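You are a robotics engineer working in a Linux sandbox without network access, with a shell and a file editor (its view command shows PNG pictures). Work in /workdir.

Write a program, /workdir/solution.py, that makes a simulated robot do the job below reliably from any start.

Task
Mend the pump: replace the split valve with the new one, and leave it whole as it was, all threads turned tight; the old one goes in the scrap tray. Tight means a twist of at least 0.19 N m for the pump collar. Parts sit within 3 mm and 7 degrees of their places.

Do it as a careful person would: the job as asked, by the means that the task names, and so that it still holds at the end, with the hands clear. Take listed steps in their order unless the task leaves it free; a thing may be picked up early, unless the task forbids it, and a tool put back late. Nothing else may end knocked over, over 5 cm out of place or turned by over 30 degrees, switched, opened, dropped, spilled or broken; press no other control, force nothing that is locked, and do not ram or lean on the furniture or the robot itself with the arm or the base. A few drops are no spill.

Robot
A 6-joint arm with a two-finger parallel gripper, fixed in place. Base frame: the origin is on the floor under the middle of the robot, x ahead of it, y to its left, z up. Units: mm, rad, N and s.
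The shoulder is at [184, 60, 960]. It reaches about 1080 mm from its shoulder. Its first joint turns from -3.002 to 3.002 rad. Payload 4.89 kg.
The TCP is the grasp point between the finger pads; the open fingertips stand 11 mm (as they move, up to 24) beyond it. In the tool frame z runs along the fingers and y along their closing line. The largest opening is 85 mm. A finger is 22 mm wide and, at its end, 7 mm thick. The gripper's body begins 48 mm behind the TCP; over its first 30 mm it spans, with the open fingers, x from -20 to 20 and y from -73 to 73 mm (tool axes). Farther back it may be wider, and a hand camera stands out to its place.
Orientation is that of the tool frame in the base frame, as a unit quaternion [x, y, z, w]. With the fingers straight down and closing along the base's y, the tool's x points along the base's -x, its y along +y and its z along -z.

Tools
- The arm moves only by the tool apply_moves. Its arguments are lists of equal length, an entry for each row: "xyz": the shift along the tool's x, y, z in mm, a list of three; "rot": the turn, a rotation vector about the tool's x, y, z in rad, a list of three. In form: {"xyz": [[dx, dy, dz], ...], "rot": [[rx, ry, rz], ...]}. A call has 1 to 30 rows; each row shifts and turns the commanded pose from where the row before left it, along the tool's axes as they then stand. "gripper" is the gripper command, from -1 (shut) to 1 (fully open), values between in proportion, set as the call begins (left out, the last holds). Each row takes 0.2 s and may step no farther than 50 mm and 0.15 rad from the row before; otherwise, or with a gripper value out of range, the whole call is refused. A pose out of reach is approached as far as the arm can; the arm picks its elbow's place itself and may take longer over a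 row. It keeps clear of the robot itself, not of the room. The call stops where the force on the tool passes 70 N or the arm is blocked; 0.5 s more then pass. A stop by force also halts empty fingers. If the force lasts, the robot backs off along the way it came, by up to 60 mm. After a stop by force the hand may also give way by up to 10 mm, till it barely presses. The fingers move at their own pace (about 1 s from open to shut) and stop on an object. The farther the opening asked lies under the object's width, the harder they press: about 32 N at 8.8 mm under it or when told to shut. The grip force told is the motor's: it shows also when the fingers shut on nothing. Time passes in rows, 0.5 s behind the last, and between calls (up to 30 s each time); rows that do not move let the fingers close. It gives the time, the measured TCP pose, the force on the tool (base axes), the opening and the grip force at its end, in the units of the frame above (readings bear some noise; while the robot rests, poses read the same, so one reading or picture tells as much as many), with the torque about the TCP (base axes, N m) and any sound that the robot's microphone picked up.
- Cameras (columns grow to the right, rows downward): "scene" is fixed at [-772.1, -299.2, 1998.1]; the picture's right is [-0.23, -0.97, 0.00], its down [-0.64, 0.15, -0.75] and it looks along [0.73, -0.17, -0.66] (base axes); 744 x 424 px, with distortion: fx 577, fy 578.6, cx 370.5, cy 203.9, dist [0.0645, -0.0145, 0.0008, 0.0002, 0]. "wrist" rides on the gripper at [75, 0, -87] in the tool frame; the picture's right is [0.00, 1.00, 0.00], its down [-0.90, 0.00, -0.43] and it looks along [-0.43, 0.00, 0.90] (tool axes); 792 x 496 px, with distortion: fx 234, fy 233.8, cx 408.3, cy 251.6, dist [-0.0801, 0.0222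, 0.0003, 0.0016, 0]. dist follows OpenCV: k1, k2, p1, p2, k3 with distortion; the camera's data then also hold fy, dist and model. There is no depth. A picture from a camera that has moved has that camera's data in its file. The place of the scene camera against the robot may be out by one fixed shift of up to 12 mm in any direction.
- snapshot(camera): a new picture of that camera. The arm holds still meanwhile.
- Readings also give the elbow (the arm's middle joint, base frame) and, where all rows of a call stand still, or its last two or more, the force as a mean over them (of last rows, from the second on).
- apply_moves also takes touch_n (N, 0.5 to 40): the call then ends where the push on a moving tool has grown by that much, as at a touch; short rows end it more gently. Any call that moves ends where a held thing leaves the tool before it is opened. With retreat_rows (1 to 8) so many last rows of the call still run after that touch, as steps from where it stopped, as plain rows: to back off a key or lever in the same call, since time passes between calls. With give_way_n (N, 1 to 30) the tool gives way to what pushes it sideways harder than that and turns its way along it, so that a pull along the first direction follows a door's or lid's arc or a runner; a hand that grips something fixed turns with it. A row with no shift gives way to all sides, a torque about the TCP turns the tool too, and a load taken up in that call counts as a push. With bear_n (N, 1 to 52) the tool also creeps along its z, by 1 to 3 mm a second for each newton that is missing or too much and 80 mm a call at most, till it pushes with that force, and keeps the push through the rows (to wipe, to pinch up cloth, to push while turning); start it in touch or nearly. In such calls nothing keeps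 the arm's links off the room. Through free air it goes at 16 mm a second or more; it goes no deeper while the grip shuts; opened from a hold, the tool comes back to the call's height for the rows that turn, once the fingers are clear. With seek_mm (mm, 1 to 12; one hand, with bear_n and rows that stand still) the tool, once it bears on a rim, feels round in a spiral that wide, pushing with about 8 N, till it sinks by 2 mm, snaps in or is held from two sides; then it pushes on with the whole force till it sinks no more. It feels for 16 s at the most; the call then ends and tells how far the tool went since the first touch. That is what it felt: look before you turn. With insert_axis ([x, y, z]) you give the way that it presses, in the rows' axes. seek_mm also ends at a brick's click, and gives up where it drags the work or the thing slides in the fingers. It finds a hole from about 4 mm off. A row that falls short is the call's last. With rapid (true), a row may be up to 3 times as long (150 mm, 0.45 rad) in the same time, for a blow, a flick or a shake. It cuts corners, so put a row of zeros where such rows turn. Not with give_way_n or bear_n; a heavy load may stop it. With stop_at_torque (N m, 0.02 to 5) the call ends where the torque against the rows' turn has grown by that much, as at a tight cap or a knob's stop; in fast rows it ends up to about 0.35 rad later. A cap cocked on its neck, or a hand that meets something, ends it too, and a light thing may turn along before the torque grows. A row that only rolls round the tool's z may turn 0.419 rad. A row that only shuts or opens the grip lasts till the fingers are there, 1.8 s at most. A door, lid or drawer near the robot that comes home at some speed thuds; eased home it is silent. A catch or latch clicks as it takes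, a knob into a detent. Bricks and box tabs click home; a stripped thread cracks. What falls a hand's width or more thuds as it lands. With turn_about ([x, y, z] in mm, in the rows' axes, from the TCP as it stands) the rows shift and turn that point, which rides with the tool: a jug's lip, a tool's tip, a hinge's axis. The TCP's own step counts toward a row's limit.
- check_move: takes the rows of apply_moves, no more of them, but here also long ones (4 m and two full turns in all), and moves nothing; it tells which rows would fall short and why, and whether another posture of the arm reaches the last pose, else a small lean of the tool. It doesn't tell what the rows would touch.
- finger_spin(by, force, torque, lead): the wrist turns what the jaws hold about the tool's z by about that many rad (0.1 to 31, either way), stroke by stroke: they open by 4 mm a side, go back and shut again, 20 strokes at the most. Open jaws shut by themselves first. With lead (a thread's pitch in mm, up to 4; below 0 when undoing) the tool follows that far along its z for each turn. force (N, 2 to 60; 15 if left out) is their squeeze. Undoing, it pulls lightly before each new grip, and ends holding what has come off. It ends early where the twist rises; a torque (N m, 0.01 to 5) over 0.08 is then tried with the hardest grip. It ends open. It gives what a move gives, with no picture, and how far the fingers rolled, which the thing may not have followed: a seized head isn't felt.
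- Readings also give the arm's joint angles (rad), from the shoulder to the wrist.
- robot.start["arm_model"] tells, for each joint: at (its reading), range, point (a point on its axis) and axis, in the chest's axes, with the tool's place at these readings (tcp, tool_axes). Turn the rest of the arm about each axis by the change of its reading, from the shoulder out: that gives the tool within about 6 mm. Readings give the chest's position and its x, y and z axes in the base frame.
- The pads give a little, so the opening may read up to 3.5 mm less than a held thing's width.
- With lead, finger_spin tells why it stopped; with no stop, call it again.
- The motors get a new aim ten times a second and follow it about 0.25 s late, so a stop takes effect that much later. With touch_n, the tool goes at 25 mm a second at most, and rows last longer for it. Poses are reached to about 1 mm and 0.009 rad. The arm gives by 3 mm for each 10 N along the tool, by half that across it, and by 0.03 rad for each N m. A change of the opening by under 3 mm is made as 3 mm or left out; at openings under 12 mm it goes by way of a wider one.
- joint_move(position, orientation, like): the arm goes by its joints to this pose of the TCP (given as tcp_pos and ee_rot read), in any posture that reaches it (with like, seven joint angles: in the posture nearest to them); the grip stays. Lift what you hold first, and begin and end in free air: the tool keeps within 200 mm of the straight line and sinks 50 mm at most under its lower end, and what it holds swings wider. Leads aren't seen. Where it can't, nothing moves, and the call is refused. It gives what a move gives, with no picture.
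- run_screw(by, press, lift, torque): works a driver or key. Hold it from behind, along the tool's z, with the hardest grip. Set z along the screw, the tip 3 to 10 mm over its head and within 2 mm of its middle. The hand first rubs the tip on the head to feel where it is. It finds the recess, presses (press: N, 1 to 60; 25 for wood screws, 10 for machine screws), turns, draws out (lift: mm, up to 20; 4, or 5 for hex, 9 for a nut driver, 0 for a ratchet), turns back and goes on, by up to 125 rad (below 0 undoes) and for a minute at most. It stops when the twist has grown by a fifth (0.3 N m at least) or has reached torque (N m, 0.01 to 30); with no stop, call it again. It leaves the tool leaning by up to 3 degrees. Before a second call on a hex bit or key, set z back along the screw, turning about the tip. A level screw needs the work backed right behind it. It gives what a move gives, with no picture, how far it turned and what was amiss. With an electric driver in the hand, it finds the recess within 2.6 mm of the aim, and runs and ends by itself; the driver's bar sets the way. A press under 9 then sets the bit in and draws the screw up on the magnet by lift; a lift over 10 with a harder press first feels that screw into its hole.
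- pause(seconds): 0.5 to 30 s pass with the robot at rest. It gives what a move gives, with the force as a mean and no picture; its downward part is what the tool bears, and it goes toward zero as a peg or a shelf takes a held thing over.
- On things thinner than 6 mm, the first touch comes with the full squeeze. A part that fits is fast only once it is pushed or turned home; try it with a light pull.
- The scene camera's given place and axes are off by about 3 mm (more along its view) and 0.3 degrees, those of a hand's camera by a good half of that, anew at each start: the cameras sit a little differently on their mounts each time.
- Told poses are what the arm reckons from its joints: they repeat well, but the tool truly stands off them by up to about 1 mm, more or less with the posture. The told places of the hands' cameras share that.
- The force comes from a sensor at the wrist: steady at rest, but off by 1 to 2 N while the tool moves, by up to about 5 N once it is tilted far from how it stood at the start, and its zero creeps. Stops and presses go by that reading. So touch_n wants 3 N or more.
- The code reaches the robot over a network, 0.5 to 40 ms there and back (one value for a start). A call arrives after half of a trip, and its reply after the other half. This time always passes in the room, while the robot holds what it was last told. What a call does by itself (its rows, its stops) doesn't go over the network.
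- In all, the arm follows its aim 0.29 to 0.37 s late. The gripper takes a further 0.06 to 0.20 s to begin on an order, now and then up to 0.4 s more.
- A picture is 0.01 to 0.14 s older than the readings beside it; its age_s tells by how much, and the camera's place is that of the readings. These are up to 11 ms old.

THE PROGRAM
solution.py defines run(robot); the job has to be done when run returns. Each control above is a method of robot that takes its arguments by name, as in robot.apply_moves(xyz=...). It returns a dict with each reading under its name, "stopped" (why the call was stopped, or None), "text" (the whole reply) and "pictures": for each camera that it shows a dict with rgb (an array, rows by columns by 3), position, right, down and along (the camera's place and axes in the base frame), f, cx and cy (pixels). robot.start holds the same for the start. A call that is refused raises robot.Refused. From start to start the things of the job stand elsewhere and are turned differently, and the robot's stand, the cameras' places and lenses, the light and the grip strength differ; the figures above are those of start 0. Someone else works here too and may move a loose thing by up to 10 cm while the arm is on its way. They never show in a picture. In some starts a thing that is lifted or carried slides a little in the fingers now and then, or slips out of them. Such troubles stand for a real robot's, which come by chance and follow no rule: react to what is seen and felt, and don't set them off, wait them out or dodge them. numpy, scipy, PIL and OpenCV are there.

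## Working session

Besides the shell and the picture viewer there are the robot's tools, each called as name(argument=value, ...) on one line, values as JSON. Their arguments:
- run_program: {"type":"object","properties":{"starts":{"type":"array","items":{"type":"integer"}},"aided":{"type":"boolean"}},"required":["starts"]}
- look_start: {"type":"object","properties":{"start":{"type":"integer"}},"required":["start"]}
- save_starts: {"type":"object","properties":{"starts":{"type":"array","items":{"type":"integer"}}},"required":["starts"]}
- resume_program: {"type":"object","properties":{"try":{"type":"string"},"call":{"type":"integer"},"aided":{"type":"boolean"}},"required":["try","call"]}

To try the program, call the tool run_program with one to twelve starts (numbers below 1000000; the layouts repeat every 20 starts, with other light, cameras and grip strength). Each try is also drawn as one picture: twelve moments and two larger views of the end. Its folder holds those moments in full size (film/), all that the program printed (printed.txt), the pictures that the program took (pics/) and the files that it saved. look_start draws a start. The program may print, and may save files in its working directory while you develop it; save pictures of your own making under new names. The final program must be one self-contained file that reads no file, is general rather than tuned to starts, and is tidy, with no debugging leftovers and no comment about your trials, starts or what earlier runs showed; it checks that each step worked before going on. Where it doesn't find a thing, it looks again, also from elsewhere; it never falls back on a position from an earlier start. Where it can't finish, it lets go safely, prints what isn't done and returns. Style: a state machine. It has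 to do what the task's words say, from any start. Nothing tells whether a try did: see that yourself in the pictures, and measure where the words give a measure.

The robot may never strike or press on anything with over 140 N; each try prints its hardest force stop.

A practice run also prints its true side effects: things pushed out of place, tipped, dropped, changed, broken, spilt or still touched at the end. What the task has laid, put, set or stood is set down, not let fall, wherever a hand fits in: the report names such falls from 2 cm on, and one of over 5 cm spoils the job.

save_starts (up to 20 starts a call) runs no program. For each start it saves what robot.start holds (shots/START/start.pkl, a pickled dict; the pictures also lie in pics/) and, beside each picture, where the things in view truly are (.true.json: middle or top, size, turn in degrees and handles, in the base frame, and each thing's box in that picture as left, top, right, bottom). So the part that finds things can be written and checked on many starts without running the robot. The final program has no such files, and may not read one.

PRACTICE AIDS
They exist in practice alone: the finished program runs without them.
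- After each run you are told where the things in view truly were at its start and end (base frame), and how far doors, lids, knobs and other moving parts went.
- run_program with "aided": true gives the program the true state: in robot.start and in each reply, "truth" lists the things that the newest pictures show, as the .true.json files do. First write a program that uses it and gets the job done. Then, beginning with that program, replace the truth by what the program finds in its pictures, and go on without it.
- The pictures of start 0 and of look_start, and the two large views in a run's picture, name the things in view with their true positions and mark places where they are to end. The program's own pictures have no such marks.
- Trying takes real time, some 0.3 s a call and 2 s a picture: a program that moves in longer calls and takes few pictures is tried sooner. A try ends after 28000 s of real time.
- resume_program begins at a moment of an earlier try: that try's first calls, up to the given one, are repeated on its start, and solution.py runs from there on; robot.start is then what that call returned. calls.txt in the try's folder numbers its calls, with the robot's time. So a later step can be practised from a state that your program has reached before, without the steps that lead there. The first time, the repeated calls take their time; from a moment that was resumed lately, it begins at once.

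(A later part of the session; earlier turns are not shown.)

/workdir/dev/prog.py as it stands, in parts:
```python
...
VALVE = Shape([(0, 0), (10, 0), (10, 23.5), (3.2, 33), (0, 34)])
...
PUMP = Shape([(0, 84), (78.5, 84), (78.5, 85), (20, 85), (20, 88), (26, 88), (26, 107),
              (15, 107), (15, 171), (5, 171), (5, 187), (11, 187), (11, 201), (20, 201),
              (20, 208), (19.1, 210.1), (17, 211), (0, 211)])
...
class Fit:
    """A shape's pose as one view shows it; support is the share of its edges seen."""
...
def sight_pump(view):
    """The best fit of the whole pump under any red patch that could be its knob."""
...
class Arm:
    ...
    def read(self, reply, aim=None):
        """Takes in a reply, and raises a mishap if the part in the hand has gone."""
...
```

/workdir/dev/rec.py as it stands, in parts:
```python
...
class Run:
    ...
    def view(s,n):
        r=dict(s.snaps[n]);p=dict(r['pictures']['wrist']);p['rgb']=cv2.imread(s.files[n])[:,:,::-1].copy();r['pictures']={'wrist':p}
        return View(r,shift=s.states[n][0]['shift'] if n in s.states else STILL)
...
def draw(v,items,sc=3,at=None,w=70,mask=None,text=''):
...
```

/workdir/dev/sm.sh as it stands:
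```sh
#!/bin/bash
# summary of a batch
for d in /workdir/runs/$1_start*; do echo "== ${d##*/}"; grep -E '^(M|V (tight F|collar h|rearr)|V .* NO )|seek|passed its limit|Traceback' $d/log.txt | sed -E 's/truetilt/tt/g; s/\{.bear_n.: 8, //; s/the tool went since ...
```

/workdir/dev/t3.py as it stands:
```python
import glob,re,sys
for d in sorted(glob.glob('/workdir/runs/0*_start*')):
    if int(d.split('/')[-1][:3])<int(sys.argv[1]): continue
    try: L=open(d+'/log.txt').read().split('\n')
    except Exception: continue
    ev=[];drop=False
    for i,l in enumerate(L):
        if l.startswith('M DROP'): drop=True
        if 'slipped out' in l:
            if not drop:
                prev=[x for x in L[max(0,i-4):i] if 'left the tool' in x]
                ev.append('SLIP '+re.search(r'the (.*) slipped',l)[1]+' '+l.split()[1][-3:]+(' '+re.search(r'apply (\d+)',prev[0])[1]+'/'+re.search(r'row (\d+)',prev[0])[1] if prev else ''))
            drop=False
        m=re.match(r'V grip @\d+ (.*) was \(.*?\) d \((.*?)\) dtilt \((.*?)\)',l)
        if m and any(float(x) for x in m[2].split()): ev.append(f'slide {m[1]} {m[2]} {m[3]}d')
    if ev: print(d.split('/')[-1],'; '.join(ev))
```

run_program(starts=[100,101,102,103,104,105,106,107,108,109])

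```text
start 100: the program ran to its end; ended at 502 s after 180 calls; force stops 0; side effects: none; picture: runs/021_start100/film.png
truly, at the start (base frame, mm): new valve middle [757.0, -648.0, 757.0], turned -104.0 degrees; pump barrel middle [520.0, -645.0, 869.0], turned 180.0 degrees; pump plunger middle [520.0, -645.0, 904.0], turned 180.0 degrees; pump collar middle [520.0, -645.0, 838.0], turned 180.0 degrees; plunger top middle [520.0, -645.0, 939.0], turned 180.0 degrees; spump scrap top [203.0, -638.0, 744.0], turned -164.0 degrees
truly, at the end (base frame, mm): pump barrel middle [520.0, -645.0, 869.0], turned -180.0 degrees; pump plunger middle [521.0, -645.0, 904.0], turned -180.0 degrees; pump collar middle [520.0, -645.0, 838.0], turned -174.0 degrees; plunger top middle [521.0, -645.0, 939.0], turned -180.0 degrees; split valve middle [204.0, -638.0, 761.0], turned 150.0 degrees; spump scrap top [203.0, -638.0, 744.0], turned -164.0 degrees; plunger rest middle [790.0, -715.0, 754.0], turned 180.0 degrees; scrap tray middle [203.0, -638.0, 755.0], turned -164.0 degrees
The pump is mended and the split valve is in the scrap tray.
calls 180 clock 502.4

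start 101: the program ran to its end; ended at 493 s after 188 calls; force stops 0; side effects: none; picture: runs/021_start101/film.png
truly, at the start (base frame, mm): new valve middle [632.0, -470.0, 757.0], turned -155.0 degrees; pump barrel middle [570.0, -595.0, 869.0], turned 180.0 degrees; pump plunger middle [570.0, -595.0, 904.0], turned 180.0 degrees; pump collar middle [570.0, -595.0, 838.0], turned 180.0 degrees; plunger top middle [570.0, -595.0, 939.0], turned 180.0 degrees; spump scrap top [399.0, -704.0, 744.0], turned -171.0 degrees
truly, at the end (base frame, mm): pump barrel middle [571.0, -595.0, 869.0], turned 180.0 degrees; pump plunger middle [571.0, -595.0, 904.0], turned -180.0 degrees; pump collar middle [570.0, -595.0, 838.0], turned -174.0 degrees; plunger top middle [571.0, -595.0, 939.0], turned -180.0 degrees; split valve middle [399.0, -701.0, 761.0], turned 176.0 degrees; spump scrap top [399.0, -704.0, 744.0], turned -171.0 degrees; scrap tray middle [399.0, -704.0, 755.0], turned -171.0 degrees; plunger rest middle [840.0, -665.0, 754.0], turned 180.0 degrees; sauce pump leaflet middle [772.0, -882.0, 873.0], turned 177.0 degrees
The pump is mended and the split valve is in the scrap tray.
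calls 188 clock 493.1

start 102: the program ran to its end; ended at 508 s after 181 calls; force stops 0; side effects: none; picture: runs/021_start102/film.png
truly, at the start (base frame, mm): new valve middle [671.0, -433.0, 757.0], turned 38.0 degrees; pump barrel middle [570.0, -495.0, 869.0], turned 180.0 degrees; pump plunger middle [570.0, -495.0, 904.0], turned 180.0 degrees; pump collar middle [570.0, -495.0, 838.0], turned 180.0 degrees; plunger top middle [570.0, -495.0, 939.0], turned 180.0 degrees; spump scrap top [395.0, -472.0, 744.0], turned -179.0 degrees
truly, at the end (base frame, mm): pump barrel middle [570.0, -495.0, 869.0], turned -180.0 degrees; pump plunger middle [570.0, -495.0, 904.0], turned -179.0 degrees; pump collar middle [570.0, -495.0, 838.0], turned 174.0 degrees; plunger top middle [570.0, -495.0, 939.0], turned -179.0 degrees; split valve middle [397.0, -473.0, 761.0], turned 165.0 degrees; spump scrap top [395.0, -472.0, 744.0], turned -179.0 degrees; scrap tray middle [395.0, -472.0, 755.0], turned -179.0 degrees; plunger rest middle [840.0, -565.0, 754.0], turned 180.0 degrees; sauce pump leaflet middle [855.0, -748.0, 873.0], turned -174.0 degrees
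The pump is mended and the split valve is in the scrap tray.
calls 181 clock 508.0

start 103: the program ran to its end; ended at 500 s after 175 calls; force stops 0; side effects: none; picture: runs/021_start103/film.png
truly, at the start (base frame, mm): new valve middle [761.0, -377.0, 757.0], turned -8.0 degrees; pump barrel middle [647.0, -407.0, 869.0], turned -135.0 degrees; pump plunger middle [647.0, -407.0, 904.0], turned -135.0 degrees; pump collar middle [647.0, -407.0, 838.0], turned -135.0 degrees; plunger top middle [647.0, -407.0, 939.0], turned -135.0 degrees; spump scrap top [562.0, -726.0, 744.0], turned -105.0 degrees
truly, at the end (base frame, mm): pump barrel middle [647.0, -407.0, 869.0], turned -136.0 degrees; pump plunger middle [646.0, -407.0, 904.0], turned -135.0 degrees; pump collar middle [647.0, -407.0, 838.0], turned -127.0 degrees; plunger top middle [646.0, -407.0, 939.0], turned -135.0 degrees; split valve middle [561.0, -725.0, 761.0], turned -120.0 degrees; spump scrap top [562.0, -726.0, 744.0], turned -105.0 degrees; plunger rest middle [887.0, -265.0, 754.0], turned -135.0 degrees; scrap tray middle [562.0, -726.0, 755.0], turned -105.0 degrees
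The pump is mended and the split valve is in the scrap tray.
calls 175 clock 499.6

start 104: the program ran to its end; ended at 535 s after 194 calls; force stops 0; side effects: none; picture: runs/021_start104/film.png
truly, at the start (base frame, mm): new valve middle [610.0, -703.0, 757.0], turned 109.0 degrees; pump barrel middle [520.0, -595.0, 869.0], turned 180.0 degrees; pump plunger middle [520.0, -595.0, 904.0], turned 180.0 degrees; pump collar middle [520.0, -595.0, 838.0], turned 180.0 degrees; plunger top middle [520.0, -595.0, 939.0], turned 180.0 degrees; spump scrap top [318.0, -680.0, 744.0], turned -172.0 degrees
truly, at the end (base frame, mm): pump barrel middle [520.0, -595.0, 869.0], turned -180.0 degrees; pump plunger middle [521.0, -596.0, 904.0], turned -180.0 degrees; pump collar middle [520.0, -595.0, 838.0], turned 126.0 degrees; plunger top middle [521.0, -596.0, 939.0], turned -180.0 degrees; split valve middle [319.0, -681.0, 761.0], turned 165.0 degrees; spump scrap top [318.0, -680.0, 744.0], turned -172.0 degrees; scrap tray middle [318.0, -680.0, 755.0], turned -172.0 degrees; plunger rest middle [790.0, -665.0, 754.0], turned 180.0 degrees
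Trying to put the collar back: the collar is not where it was.
The pump is mended and the split valve is in the scrap tray.
calls 194 clock 535.2

start 105: the program ran to its end; ended at 586 s after 243 calls; force stops 0; side effects: none; picture: runs/021_start105/film.png
truly, at the start (base frame, mm): new valve middle [624.0, -404.0, 757.0], turned 139.0 degrees; pump barrel middle [620.0, -595.0, 869.0], turned 180.0 degrees; pump plunger middle [620.0, -595.0, 904.0], turned 180.0 degrees; pump collar middle [620.0, -595.0, 838.0], turned 180.0 degrees; plunger top middle [620.0, -595.0, 939.0], turned 180.0 degrees; spump scrap top [390.0, -798.0, 744.0], turned 179.0 degrees
truly, at the end (base frame, mm): pump barrel middle [620.0, -595.0, 869.0], turned 159.0 degrees; pump plunger middle [620.0, -595.0, 904.0], turned 180.0 degrees; pump collar middle [620.0, -595.0, 838.0], turned 170.0 degrees; plunger top middle [620.0, -595.0, 939.0], turned 180.0 degrees; split valve middle [386.0, -799.0, 761.0], turned 165.0 degrees; spump scrap top [387.0, -801.0, 744.0], turned 177.0 degrees; plunger rest middle [890.0, -665.0, 754.0], turned 180.0 degrees; sauce pump leaflet middle [827.0, -883.0, 873.0], turned 160.0 degrees; scrap tray middle [387.0, -801.0, 755.0], turned 177.0 degrees
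Trying to lift the barrel off: the barrel slipped out of the fingers.
The pump is mended and the split valve is in the scrap tray.
calls 243 clock 585.6

start 106: the program ran to its end; ended at 520 s after 187 calls; force stops 0; side effects: none; picture: runs/021_start106/film.png
truly, at the start (base frame, mm): new valve middle [549.0, 545.0, 757.0], turned -102.0 degrees; pump barrel middle [545.0, 370.0, 869.0], turned -90.0 degrees; pump plunger middle [545.0, 370.0, 904.0], turned -90.0 degrees; pump collar middle [545.0, 370.0, 838.0], turned -90.0 degrees; plunger top middle [545.0, 370.0, 939.0], turned -90.0 degrees; spump scrap top [650.0, 30.0, 744.0], turned -59.0 degrees
truly, at the end (base frame, mm): pump barrel middle [545.0, 370.0, 869.0], turned -90.0 degrees; pump plunger middle [545.0, 370.0, 904.0], turned -90.0 degrees; pump collar middle [545.0, 370.0, 838.0], turned -54.0 degrees; plunger top middle [545.0, 370.0, 939.0], turned -90.0 degrees; split valve middle [648.0, 29.0, 761.0], turned -105.0 degrees; spump scrap top [650.0, 30.0, 744.0], turned -59.0 degrees; plunger rest middle [615.0, 640.0, 754.0], turned -90.0 degrees
Trying to put the collar back: the collar is not where it was.
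The pump is mended and the split valve is in the scrap tray.
calls 187 clock 519.9

start 107: the program ran to its end; ended at 490 s after 182 calls; force stops 0; side effects: none; picture: runs/021_start107/film.png
truly, at the start (base frame, mm): new valve middle [743.0, -543.0, 757.0], turned 129.0 degrees; pump barrel middle [570.0, -545.0, 869.0], turned 180.0 degrees; pump plunger middle [570.0, -545.0, 904.0], turned 180.0 degrees; pump collar middle [570.0, -545.0, 838.0], turned 180.0 degrees; plunger top middle [570.0, -545.0, 939.0], turned 180.0 degrees; spump scrap top [339.0, -684.0, 744.0], turned 175.0 degrees
truly, at the end (base frame, mm): pump barrel middle [570.0, -545.0, 869.0], turned -180.0 degrees; pump plunger middle [570.0, -546.0, 904.0], turned -180.0 degrees; pump collar middle [570.0, -545.0, 838.0], turned 179.0 degrees; plunger top middle [570.0, -546.0, 939.0], turned -180.0 degrees; split valve middle [338.0, -682.0, 761.0], turned 165.0 degrees; spump scrap top [339.0, -684.0, 744.0], turned 175.0 degrees; scrap tray middle [339.0, -684.0, 755.0], turned 175.0 degrees; plunger rest middle [840.0, -615.0, 754.0], turned 180.0 degrees
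The pump is mended and the split valve is in the scrap tray.
calls 182 clock 489.5

start 108: the program ran to its end; ended at 514 s after 188 calls; force stops 0; side effects: none; picture: runs/021_start108/film.png
truly, at the start (base frame, mm): new valve middle [770.0, -453.0, 757.0], turned 24.0 degrees; pump barrel middle [520.0, -495.0, 869.0], turned 180.0 degrees; pump plunger middle [520.0, -495.0, 904.0], turned 180.0 degrees; pump collar middle [520.0, -495.0, 838.0], turned 180.0 degrees; plunger top middle [520.0, -495.0, 939.0], turned 180.0 degrees; spump scrap top [222.0, -586.0, 744.0], turned -160.0 degrees
truly, at the end (base frame, mm): pump barrel middle [521.0, -495.0, 869.0], turned -180.0 degrees; pump plunger middle [521.0, -495.0, 904.0], turned 180.0 degrees; pump collar middle [520.0, -495.0, 838.0], turned -180.0 degrees; plunger top middle [521.0, -495.0, 939.0], turned 180.0 degrees; split valve middle [221.0, -583.0, 761.0], turned 150.0 degrees; spump scrap top [222.0, -586.0, 744.0], turned -160.0 degrees; plunger rest middle [790.0, -565.0, 754.0], turned 180.0 degrees; scrap tray middle [222.0, -586.0, 755.0], turned -160.0 degrees
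Trying to fit the new valve: the new valve is not where it was.
The pump is mended and the split valve is in the scrap tray.
calls 188 clock 513.7

start 109: the program ran to its end; ended at 534 s after 199 calls; force stops 0; side effects: none; picture: runs/021_start109/film.png
truly, at the start (base frame, mm): new valve middle [582.0, -372.0, 757.0], turned -95.0 degrees; pump barrel middle [520.0, -545.0, 869.0], turned 180.0 degrees; pump plunger middle [520.0, -545.0, 904.0], turned 180.0 degrees; pump collar middle [520.0, -545.0, 838.0], turned 180.0 degrees; plunger top middle [520.0, -545.0, 939.0], turned 180.0 degrees; spump scrap top [306.0, -493.0, 744.0], turned 151.0 degrees; scrap tray middle [306.0, -493.0, 755.0], turned 151.0 degrees
truly, at the end (base frame, mm): pump barrel middle [520.0, -545.0, 869.0], turned 180.0 degrees; pump plunger middle [520.0, -545.0, 904.0], turned -179.0 degrees; pump collar middle [520.0, -545.0, 838.0], turned -132.0 degrees; plunger top middle [520.0, -545.0, 939.0], turned -179.0 degrees; split valve middle [304.0, -491.0, 761.0], turned 136.0 degrees; spump scrap top [306.0, -493.0, 744.0], turned 151.0 degrees; scrap tray middle [306.0, -493.0, 755.0], turned 151.0 degrees; plunger rest middle [790.0, -615.0, 754.0], turned -180.0 degrees; sauce pump leaflet middle [779.0, -801.0, 873.0], turned 167.0 degrees
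Trying to unscrew the collar: the collar slipped out of the fingers.
The pump is mended and the split valve is in the scrap tray.
calls 199 clock 534.2
```

```bash
cd /workdir/dev; ./sm.sh 021 110 | tr '\n' '|' | sed 's/|==/\n==/g' | cut -c1-420; sed -n '/^S TIGHTEN/,/^S PLUNGER_IN/p' ../runs/021_start104/log.txt | cut -c1-330
```

```text
== 021_start100|V collar height 88.22
== 021_start101|V collar height 88.32
== 021_start102|V collar height 88.01
== 021_start103|V collar height 88.42
== 021_start104|V confirm @133 collar NO (158.2 -700.1 740.0) ax(-0.00 0.00 1.00) sc0.11 su0.04 col0.00  0.1s|M COLLAR_ON @133 the collar is not where it was|V collar height 88.52
== 021_start105|M BARREL_OFF @57 the barrel slipped out of the fingers|V rearrange 7.6 0.2 lying 2.4s|V confirm @84 barrel NO (228.5 -717.7 759.7) ax(0.03 1.00 -0.08) sc0.90 su0.64 col0.74  0.2s|V search @84 barrel NO (362.1 -809.5 763.7) ax(0.06 1.00 -0.07) sc0.97 su0.57 col0.14  2.8s|V rearrange 1.7 -0.78 upright 1.8s|V collar height 88.12
== 021_start106|V confirm @130 collar NO (534.7 162.4 739.8) ax(-0.00 -0.00 1.00) sc0.13 su0.04 col0.00  0.1s|M COLLAR_ON @130 the collar is not where it was|V collar height 88.21
== 021_start107|V collar height 88.12
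== 021_start108|V confirm @88 new valve NO (766.6 -451.1 739.6) ax(0.00 0.00 1.00) sc0.06 su0.00 col0.00  0.1s|M VALVE_IN @88 the new valve is not where it was|V collar height 88.32
== 021_start109|M COLLAR_OFF @42 the collar slipped out of the fingers|V collar height 88.22|
S TIGHTEN
 157 t454 finge 0 {'force': 30, 'by': 24, 'lead': 2.0, 'torque': 0.36} (519.3 -594.6 858.4) j2.57 F(0 -0 0) Tz-0.01 op64.4 0.0 fingers rolled: 18.326 strokes: 7
 158 t477 finge 0 {'force': 30, 'by': 24, 'lead': 2.0, 'torque': 0.36} (519.7 -594.9 859.1) j-0.92 F(0 0 0) Tz0.00 op64.7 0.0 fingers rolled: 0.489 strokes: 2 stopped: the twist at the wrist rose to the torque asked for
 159 t480 apply 10  (520.9 -595.2 859.2) j0.00 F(0 -0 0) Tz0.00 op64.7 0.0
 160 t482 apply 1 {'gripper': -1.0} (520.5 -595.5 859.5) j0.00 F(-3 -0 -0) Tz0.00 op51.1 29.1
 161 t485 apply 26 {'stop_at_torque': 0.3} (520.4 -595.8 859.4) j0.10 F(0 -2 0) Tz-0.19 op50.3 26.9 stopped in row 8: the torque grew by the amount asked; the commanded pose is now the measured one
 162 t486 apply 1 {'gripper': 0.53} (520.5 -595.7 859.4) j0.09 F(1 0 1) Tz0.00 op65.5 0.0
V tight True
 163 t487 apply 2  (521.2 -595.0 885.7) j-0.00 F(0 -0 -0) Tz-0.02 op65.5 0.1
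 164 t488 apply 1 {'gripper': -0.11} (521.2 -595.0 885.8) j-0.00 F(0 0 -0) Tz0.00 op37.4 0.1
 165 t491 apply 13 {'touch_n': 4.0} (521.2 -595.1 870.3) j-0.00 F(1 0 1) Tz0.01 op37.4 0.2 stopped in row 10: touch
V collar height 88.52
 166 t492 apply 3  (520.2 -595.2 939.9) j-0.00 F(1 0 -1) Tz0.00 op37.4 0.0
S PLUNGER_IN
```

View /workdir/runs/021_start105/film.png

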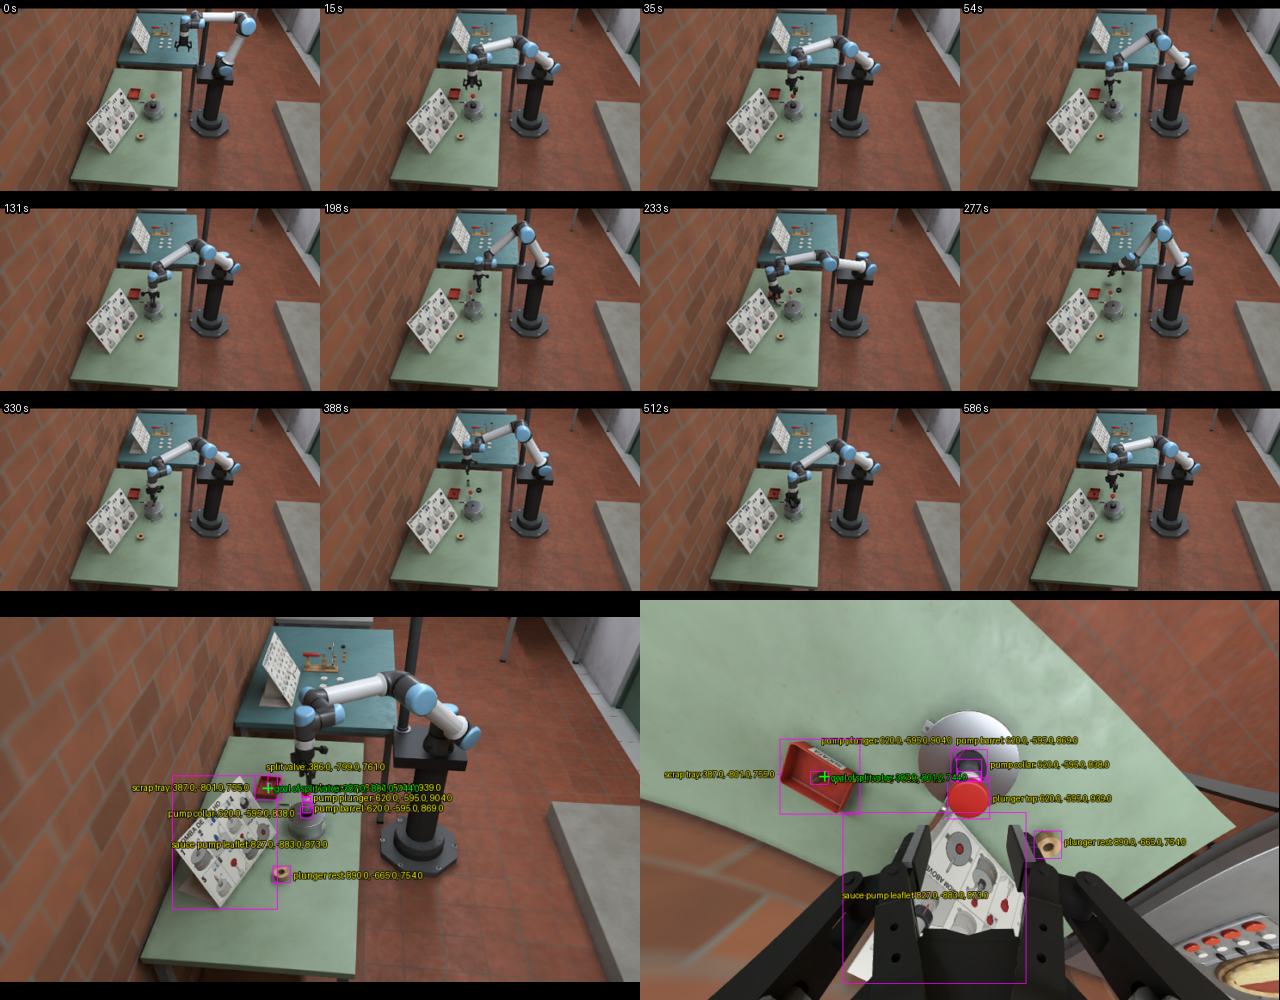

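run_program(starts=[110,111,112,113,114,115,116,117,118,119])

```text
start 110: the program ran to its end; ended at 495 s after 176 calls; force stops 0; side effects: none; picture: runs/022_start110/film.png
truly, at the start (base frame, mm): new valve middle [661.0, -622.0, 757.0], turned -40.0 degrees; pump barrel middle [520.0, -495.0, 869.0], turned 180.0 degrees; pump plunger middle [520.0, -495.0, 904.0], turned 180.0 degrees; pump collar middle [520.0, -495.0, 838.0], turned 180.0 degrees; plunger top middle [520.0, -495.0, 939.0], turned 180.0 degrees; spump scrap top [260.0, -579.0, 744.0], turned 150.0 degrees
truly, at the end (base frame, mm): pump barrel middle [520.0, -495.0, 869.0], turned -180.0 degrees; pump plunger middle [520.0, -495.0, 904.0], turned -180.0 degrees; pump collar middle [520.0, -495.0, 838.0], turned 179.0 degrees; plunger top middle [520.0, -495.0, 939.0], turned -180.0 degrees; split valve middle [258.0, -577.0, 761.0], turned 135.0 degrees; spump scrap top [260.0, -579.0, 744.0], turned 150.0 degrees; plunger rest middle [790.0, -565.0, 754.0], turned 180.0 degrees; scrap tray middle [260.0, -579.0, 755.0], turned 150.0 degrees
The pump is mended and the split valve is in the scrap tray.
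calls 176 clock 494.9

start 111: the program ran to its end; ended at 485 s after 176 calls; force stops 0; side effects: none; picture: runs/022_start111/film.png
truly, at the start (base frame, mm): new valve middle [682.0, -320.0, 757.0], turned 165.0 degrees; pump barrel middle [470.0, -495.0, 869.0], turned 180.0 degrees; pump plunger middle [470.0, -495.0, 904.0], turned 180.0 degrees; pump collar middle [470.0, -495.0, 838.0], turned 180.0 degrees; plunger top middle [470.0, -495.0, 939.0], turned 180.0 degrees; spump scrap top [240.0, -672.0, 744.0], turned 154.0 degrees
truly, at the end (base frame, mm): pump barrel middle [469.0, -495.0, 869.0], turned 180.0 degrees; pump plunger middle [469.0, -495.0, 904.0], turned -180.0 degrees; pump collar middle [470.0, -495.0, 838.0], turned -173.0 degrees; plunger top middle [469.0, -495.0, 939.0], turned -180.0 degrees; split valve middle [237.0, -672.0, 761.0], turned 135.0 degrees; spump scrap top [240.0, -672.0, 744.0], turned 154.0 degrees; plunger rest middle [740.0, -565.0, 754.0], turned 180.0 degrees; scrap tray middle [240.0, -672.0, 755.0], turned 154.0 degrees; sauce pump leaflet middle [674.0, -786.0, 873.0], turned 166.0 degrees
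The pump is mended and the split valve is in the scrap tray.
calls 176 clock 485.4

start 112: the program ran to its end; ended at 506 s after 194 calls; force stops 0; side effects: none; picture: runs/022_start112/film.png
truly, at the start (base frame, mm): new valve middle [371.0, 543.0, 757.0], turned 125.0 degrees; pump barrel middle [530.0, 545.0, 869.0], turned 0.0 degrees; pump plunger middle [530.0, 545.0, 904.0], turned 0.0 degrees; pump collar middle [530.0, 545.0, 838.0], turned 0.0 degrees; plunger top middle [530.0, 545.0, 939.0], turned 0.0 degrees; spump scrap top [727.0, 519.0, 744.0], turned 15.0 degrees; plunger rest middle [260.0, 615.0, 754.0], turned 0.0 degrees
truly, at the end (base frame, mm): pump barrel middle [531.0, 545.0, 869.0], turned 0.0 degrees; pump plunger middle [531.0, 545.0, 904.0], turned 0.0 degrees; pump collar middle [530.0, 545.0, 838.0], turned -23.0 degrees; plunger top middle [531.0, 545.0, 939.0], turned 0.0 degrees; split valve middle [726.0, 517.0, 761.0], turned -15.0 degrees; spump scrap top [727.0, 519.0, 744.0], turned 15.0 degrees; scrap tray middle [727.0, 519.0, 755.0], turned 15.0 degrees; plunger rest middle [260.0, 615.0, 754.0], turned 0.0 degrees; sauce pump leaflet middle [327.0, 818.0, 873.0], turned 6.0 degrees
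The pump is mended and the split valve is in the scrap tray.
calls 194 clock 506.1

start 113: the program ran to its end; ended at 507 s after 187 calls; force stops 0; side effects: none; picture: runs/022_start113/film.png
truly, at the start (base frame, mm): new valve middle [749.0, -550.0, 757.0], turned 120.0 degrees; pump barrel middle [620.0, -645.0, 869.0], turned 180.0 degrees; pump plunger middle [620.0, -645.0, 904.0], turned 180.0 degrees; pump collar middle [620.0, -645.0, 838.0], turned 180.0 degrees; plunger top middle [620.0, -645.0, 939.0], turned 180.0 degrees; spump scrap top [359.0, -739.0, 744.0], turned -172.0 degrees
truly, at the end (base frame, mm): pump barrel middle [620.0, -644.0, 869.0], turned 179.0 degrees; pump plunger middle [619.0, -645.0, 904.0], turned -180.0 degrees; pump collar middle [620.0, -645.0, 838.0], turned 89.0 degrees; plunger top middle [619.0, -645.0, 939.0], turned -180.0 degrees; split valve middle [357.0, -736.0, 761.0], turned 165.0 degrees; spump scrap top [359.0, -739.0, 744.0], turned -172.0 degrees; plunger rest middle [890.0, -715.0, 754.0], turned 180.0 degrees; scrap tray middle [359.0, -739.0, 755.0], turned -172.0 degrees; sauce pump leaflet middle [892.0, -897.0, 873.0], turned -175.0 degrees
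The pump is mended and the split valve is in the scrap tray.
calls 187 clock 507.0

start 114: the program ran to its end; ended at 493 s after 176 calls; force stops 0; side effects: none; picture: runs/022_start114/film.png
truly, at the start (base frame, mm): new valve middle [535.0, 475.0, 757.0], turned 179.0 degrees; pump barrel middle [645.0, 570.0, 869.0], turned -90.0 degrees; pump plunger middle [645.0, 570.0, 904.0], turned -90.0 degrees; pump collar middle [645.0, 570.0, 838.0], turned -90.0 degrees; plunger top middle [645.0, 570.0, 939.0], turned -90.0 degrees; spump scrap top [756.0, 317.0, 744.0], turned -53.0 degrees
truly, at the end (base frame, mm): pump barrel middle [645.0, 570.0, 869.0], turned -90.0 degrees; pump plunger middle [646.0, 570.0, 904.0], turned -90.0 degrees; pump collar middle [645.0, 570.0, 838.0], turned -97.0 degrees; plunger top middle [646.0, 570.0, 939.0], turned -90.0 degrees; split valve middle [754.0, 316.0, 761.0], turned -105.0 degrees; spump scrap top [756.0, 317.0, 744.0], turned -53.0 degrees; plunger rest middle [715.0, 840.0, 754.0], turned -90.0 degrees; scrap tray middle [756.0, 317.0, 755.0], turned -53.0 degrees
The pump is mended and the split valve is in the scrap tray.
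calls 176 clock 492.5

start 115: the program ran to its end; ended at 485 s after 180 calls; force stops 0; side effects: none; picture: runs/022_start115/film.png
truly, at the start (base frame, mm): new valve middle [661.0, -323.0, 757.0], turned -137.0 degrees; pump barrel middle [520.0, -495.0, 869.0], turned 180.0 degrees; pump plunger middle [520.0, -495.0, 904.0], turned 180.0 degrees; pump collar middle [520.0, -495.0, 838.0], turned 180.0 degrees; plunger top middle [520.0, -495.0, 939.0], turned 180.0 degrees; spump scrap top [262.0, -500.0, 744.0], turned 141.0 degrees
truly, at the end (base frame, mm): pump barrel middle [520.0, -496.0, 869.0], turned 180.0 degrees; pump plunger middle [521.0, -495.0, 904.0], turned 180.0 degrees; pump collar middle [520.0, -495.0, 838.0], turned -179.0 degrees; plunger top middle [521.0, -495.0, 939.0], turned 180.0 degrees; split valve middle [260.0, -500.0, 761.0], turned 120.0 degrees; spump scrap top [262.0, -500.0, 744.0], turned 141.0 degrees; scrap tray middle [262.0, -500.0, 755.0], turned 141.0 degrees; plunger rest middle [790.0, -565.0, 754.0], turned 180.0 degrees; sauce pump leaflet middle [719.0, -771.0, 873.0], turned -169.0 degrees
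The pump is mended and the split valve is in the scrap tray.
calls 180 clock 484.5

start 116: the program ran to its end; ended at 479 s after 177 calls; force stops 0; side effects: none; picture: runs/022_start116/film.png
truly, at the start (base frame, mm): new valve middle [619.0, -438.0, 757.0], turned 65.0 degrees; pump barrel middle [520.0, -545.0, 869.0], turned 180.0 degrees; pump plunger middle [520.0, -545.0, 904.0], turned 180.0 degrees; pump collar middle [520.0, -545.0, 838.0], turned 180.0 degrees; plunger top middle [520.0, -545.0, 939.0], turned 180.0 degrees; spump scrap top [338.0, -577.0, 744.0], turned -164.0 degrees; scrap tray middle [338.0, -577.0, 755.0], turned -164.0 degrees
truly, at the end (base frame, mm): pump barrel middle [521.0, -546.0, 869.0], turned 180.0 degrees; pump plunger middle [521.0, -546.0, 904.0], turned -179.0 degrees; pump collar middle [520.0, -545.0, 838.0], turned -177.0 degrees; plunger top middle [521.0, -546.0, 939.0], turned -179.0 degrees; split valve middle [338.0, -575.0, 761.0], turned 165.0 degrees; spump scrap top [338.0, -577.0, 744.0], turned -164.0 degrees; scrap tray middle [338.0, -577.0, 755.0], turned -164.0 degrees; plunger rest middle [790.0, -615.0, 754.0], turned 180.0 degrees; sauce pump leaflet middle [747.0, -798.0, 873.0], turned 168.0 degrees
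The pump is mended and the split valve is in the scrap tray.
calls 177 clock 479.4

start 117: the program ran to its end; ended at 497 s after 181 calls; force stops 0; side effects: none; picture: runs/022_start117/film.png
truly, at the start (base frame, mm): new valve middle [600.0, -356.0, 757.0], turned -101.0 degrees; pump barrel middle [470.0, -495.0, 869.0], turned 180.0 degrees; pump plunger middle [470.0, -495.0, 904.0], turned 180.0 degrees; pump collar middle [470.0, -495.0, 838.0], turned 180.0 degrees; plunger top middle [470.0, -495.0, 939.0], turned 180.0 degrees; spump scrap top [233.0, -459.0, 744.0], turned -156.0 degrees
truly, at the end (base frame, mm): pump barrel middle [469.0, -495.0, 869.0], turned 178.0 degrees; pump plunger middle [470.0, -495.0, 904.0], turned -180.0 degrees; pump collar middle [470.0, -495.0, 838.0], turned -175.0 degrees; plunger top middle [470.0, -495.0, 939.0], turned -180.0 degrees; split valve middle [231.0, -459.0, 761.0], turned 165.0 degrees; spump scrap top [233.0, -459.0, 744.0], turned -156.0 degrees; scrap tray middle [233.0, -459.0, 755.0], turned -156.0 degrees; plunger rest middle [740.0, -565.0, 754.0], turned 180.0 degrees; sauce pump leaflet middle [689.0, -771.0, 873.0], turned 179.0 degrees
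The pump is mended and the split valve is in the scrap tray.
calls 181 clock 496.9

start 118: the program ran to its end; ended at 540 s after 200 calls; force stops 0; side effects: none; picture: runs/022_start118/film.png
truly, at the start (base frame, mm): new valve middle [511.0, -476.0, 757.0], turned -1.0 degrees; pump barrel middle [520.0, -595.0, 869.0], turned 180.0 degrees; pump plunger middle [520.0, -595.0, 904.0], turned 180.0 degrees; pump collar middle [520.0, -595.0, 838.0], turned 180.0 degrees; plunger top middle [520.0, -595.0, 939.0], turned 180.0 degrees; spump scrap top [304.0, -665.0, 744.0], turned 150.0 degrees
truly, at the end (base frame, mm): pump barrel middle [520.0, -595.0, 869.0], turned 180.0 degrees; pump plunger middle [519.0, -595.0, 904.0], turned -180.0 degrees; pump collar middle [520.0, -595.0, 838.0], turned -171.0 degrees; plunger top middle [519.0, -595.0, 939.0], turned -180.0 degrees; split valve middle [305.0, -663.0, 761.0], turned 135.0 degrees; spump scrap top [304.0, -665.0, 744.0], turned 150.0 degrees; scrap tray middle [304.0, -665.0, 755.0], turned 150.0 degrees; plunger rest middle [790.0, -665.0, 754.0], turned -180.0 degrees
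The pump is mended and the split valve is in the scrap tray.
calls 200 clock 540.4

start 119: the program ran to its end; ended at 482 s after 181 calls; force stops 0; side effects: none; picture: runs/022_start119/film.png
truly, at the start (base frame, mm): new valve middle [799.0, -466.0, 757.0], turned -161.0 degrees; pump barrel middle [570.0, -495.0, 869.0], turned 180.0 degrees; pump plunger middle [570.0, -495.0, 904.0], turned 180.0 degrees; pump collar middle [570.0, -495.0, 838.0], turned 180.0 degrees; plunger top middle [570.0, -495.0, 939.0], turned 180.0 degrees; spump scrap top [313.0, -447.0, 744.0], turned 162.0 degrees
truly, at the end (base frame, mm): pump barrel middle [570.0, -495.0, 869.0], turned 180.0 degrees; pump plunger middle [571.0, -496.0, 904.0], turned -180.0 degrees; pump collar middle [570.0, -495.0, 838.0], turned 176.0 degrees; plunger top middle [571.0, -496.0, 939.0], turned -180.0 degrees; split valve middle [312.0, -444.0, 761.0], turned 150.0 degrees; spump scrap top [313.0, -447.0, 744.0], turned 162.0 degrees; scrap tray middle [313.0, -447.0, 755.0], turned 162.0 degrees; plunger rest middle [840.0, -565.0, 754.0], turned 180.0 degrees; sauce pump leaflet middle [835.0, -749.0, 873.0], turned 175.0 degrees
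The pump is mended and the split valve is in the scrap tray.
calls 181 clock 481.9
```

```bash
cd /workdir/dev; ./sm.sh 022 100 | tr '\n' '|' | sed 's/|==/\n==/g' | cut -c1-330; cat > t4.py <<'EOF'
import glob,re,sys,collections,numpy as np
D=collections.defaultdict(list)
for d in sorted(glob.glob('/workdir/runs/0*_start*')):
    if int(d.split('/')[-1][:3])<int(sys.argv[1]): continue
    try: L=open(d+'/log.txt').read().split('\n')
    except Exception: continue
    for l in L:
        m=re.match(r'V (\w+) @(\d+) (.*) OK \((.*?)\) .* sc(\S+) su(\S+) col(\S+)',l)
        if m:
            z=float(m[4].split()[2]); D[m[3],'seated' if z>800 else 'table'].append((float(m[5]),float(m[6]),float(m[7]),d.split('/')[-1]+'@'+m[2]))
for k,v in sorted(D.items()):
    a=np.array([x[:3] for x in v]); print(k,len(v),'min',a.min(0),'p5',np.percentile(a,5,axis=0).round(2),[v[i][3] for i in a.argmin(0)])
EOF
python3 t4.py 21; python3 t3.py 21; grep -c . ../runs/022_start118/log.txt; grep -E '^S' -A1 ../runs/022_start118/log.txt | grep -E '^(S| )' | awk '{printf "%s ", ($1=="S")?$2:$1}'; echo;  grep -E '^S' -A1 ../runs/022_start112/log.txt | grep -E '^(S| )' | awk '{printf "%s ", ($1=="S")?$2:$1}'; grep -h finge ../runs/022_start113/log.txt | cut -c1-220
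```

```text
== 022_start110|V collar height 88.42
== 022_start111|V collar height 88.32
== 022_start112| 108 t295 apply 8 'seek_mm': 3} (530.6 545.2 865.1) j-0.11 F(0 0 0) Tz0.00 op18.9 35.3 : [1.1, 1.9, |V confirm @136 collar NO (261.8 490.2 739.8) ax(0.00 -0.00 1.00) sc0.22 su0.09 col0.09  0.1s|V collar height 88.42
== 022_start113| 106 t295 apply 8 'seek_mm': 3} (622.0 -644.9 864.6) j0.03 F(-1 -0 1) Tz0.00 op18.3 40.5 : [1.7, -0.|V collar height 88.22
== 022_start114|V collar height 88.42
== 022_start115|V collar height 88.32
== 022_start116|V collar height 88.02
== 022_start117|V collar height 88.42
== 022_start118|V collar height 88.22
== 022_start119|V collar height 88.22|
('barrel', 'seated') 20 min [2.34 1.   0.96] p5 [2.4  1.   0.96] ['021_start100@124', '021_start100@124', '021_start102@127']
('barrel', 'table') 93 min [1.   0.69 0.51] p5 [1.28 0.81 0.52] ['021_start105@81', '021_start105@64', '021_start104@115']
('collar', 'table') 90 min [1.35 0.77 0.64] p5 [1.58 0.83 0.67] ['021_start100@134', '021_start100@134', '022_start118@148']
('new valve', 'seated') 20 min [1.66 0.98 0.93] p5 [1.7  0.99 0.95] ['021_start100@103', '022_start113@110', '022_start111@99']
('new valve', 'table') 62 min [1.8  0.98 0.68] p5 [1.92 0.99 0.74] ['021_start102@93', '021_start101@98', '022_start110@82']
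('plunger', 'seated') 20 min [1.63 0.81 0.77] p5 [1.68 0.81 0.77] ['021_start102@175', '021_start102@175', '022_start112@185']
('plunger', 'table') 80 min [1.72 0.87 0.73] p5 [1.77 0.88 0.73] ['021_start102@162', '022_start113@168', '021_start102@164']
('split valve', 'table') 40 min [1.61 1.   0.49] p5 [1.62 1.   0.69] ['021_start100@80', '021_start100@80', '022_start112@191']
021_start104 slide barrel 1.5 0.0 -2.6 0.2d; slide split valve 1.0 -0.0 -3.3 0.1d
021_start105 SLIP barrel OFF 24/12
021_start108 slide collar 2.5 0.0 0.9 0.3d
021_start109 SLIP collar OFF 26/25
022_start112 slide split valve 1.1 0.0 -4.0 1.7d
022_start113 slide split valve -1.6 0.0 2.2 -4.5d
022_start115 slide split valve 4.1 0.0 -10.5 10.4d
022_start118 slide collar 1.4 0.0 2.2 0.3d
208
FIND_PUMP MEASURE_PUMP 26 SURVEY PLUNGER_OUT 39 COLLAR_OFF 53 BARREL_OFF 71 SCRAP_VALVE 85 VALVE_IN 104 BARREL_ON 124 COLLAR_ON 146 TIGHTEN 164 PLUNGER_IN 174 CHECK 195 
FIND_PUMP MEASURE_PUMP 5 SURVEY PLUNGER_OUT 17 COLLAR_OFF 31 BARREL_OFF 48 SCRAP_VALVE 62 VALVE_IN 89 BARREL_ON 113 COLLAR_ON 134 TIGHTEN 156 PLUNGER_IN 166 CHECK 186  42 t141 finge 0 {'force': 30, 'by': -12, 'lead': -2.0} (620.2 -644.6 860.3) j-2.57 F(-0 -0 1) Tz-0.01 op64.8 0.1 fingers rolled: -12.008 strokes: 6
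 43 t188 finge 0 {'force': 30, 'by': -12, 'lead': -2.0} (620.2 -644.7 869.5) j-2.58 F(-0 -1 -1) Tz-0.03 op51.9 39.5 fingers rolled: -9.425 strokes: 4 stopped: it has come off its thread and is still held
 152 t431 finge 0 {'force': 30, 'by': 24, 'lead': 2.0, 'torque': 0.36} (620.5 -644.6 858.7) j2.65 F(0 0 0) Tz0.00 op64.8 0.0 fingers rolled: 18.326 strokes: 7
 153 t457 finge 0 {'force': 30, 'by': 24, 'lead': 2.0, 'torque': 0.36} (620.3 -645.0 858.6) j0.83 F(-0 1 1) Tz0.00 op65.7 0.2 fingers rolled: 1.92 strokes: 3 stopped: the twist at the wrist rose to the torque asked for
```

```bash
cd /workdir/dev; head -12 ../runs/022_start118/log.txt | cut -c1-110; cat > t2.py <<'EOF'
from rec import *
ims=[]
for run in ('022_start115','022_start112','022_start113'):
    R=Run(run); n=[k for k,g in R.grips.items() if g[0]=='split valve'][0]; v=R.view(n); foot,axis,_=R.grips[n][1]
    ims.append(draw(v,[(VALVE,Fit(v.tcp+v.rot@foot,v.rot@axis))],sc=4,at=v.tcp+v.rot@[0,0,25],w=40))
R=Run('022_start118'); ns=sorted(R.snaps)[:8]
for n in ns:
    v=R.view(n); f=sight_pump(v); print(n,v.tcp.round(),f and (f.foot.round(),round(f.score,2),round(f.support,2)))
v=R.view(ns[0]); f=sight_pump(v)
a=cv2.resize(draw(v,[(PUMP,f)],sc=1),(511,320)); sc=cv2.resize(cv2.imread(R.dir+'/pics/000_scene.png'),(449,256)); sc=cv2.copyMakeBorder(sc,0,64,0,0,0)
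cv2.imwrite('/workdir/pics/a.png',np.vstack([np.hstack(ims),np.hstack([a,sc])]))
EOF
python3 t2.py
```

```text
S FIND_PUMP
keys ['stopped', 'text', 'taken', 'pictures'] taken
 2 t5 apply 21  (610.3 103.7 1210.2) j0.00 F(0 -0 -0) Tz0.02 op85.1 0.1
 3 t6 apply 3  (610.5 103.8 1129.7) j0.00 F(1 0 -0) Tz0.00 op85.1 0.1
 5 t9 apply 8  (525.9 309.2 1130.5) j-0.00 F(1 0 -0) Tz0.03 op85.1 0.1
 7 t12 apply 14  (607.0 -119.6 1130.4) j-0.00 F(1 1 -0) Tz-0.03 op85.1 0.0
 9 t17 apply 19  (369.4 466.8 1131.4) j0.00 F(1 0 -1) Tz0.01 op85.1 0.1
 10 t18 apply 2  (369.7 466.7 1130.5) j0.00 F(1 0 -1) Tz0.02 op85.1 0.0
 12 t23 apply 25  (518.2 -322.2 1127.7) j0.00 F(1 0 -0) Tz-0.02 op85.1 0.0
 13 t24 apply 2  (517.9 -322.5 1128.5) j0.00 F(1 -0 -0) Tz-0.02 op85.1 0.0
 15 t28 apply 16  (728.2 125.7 1130.1) j0.00 F(1 -0 -0) Tz0.00 op85.1 0.0
 17 t31 apply 9  (626.2 376.8 1130.5) j0.00 F(1 -0 -0) Tz0.02 op85.1 0.1
4 [ 610.  104. 1130.] None
6 [ 526.  309. 1130.] None
8 [ 607. -120. 1130.] None
11 [ 370.  467. 1130.] None
14 [ 518. -322. 1128.] None
16 [ 728.  126. 1130.] None
18 [ 626.  377. 1130.] None
20 [ 725. -144. 1129.] None
```

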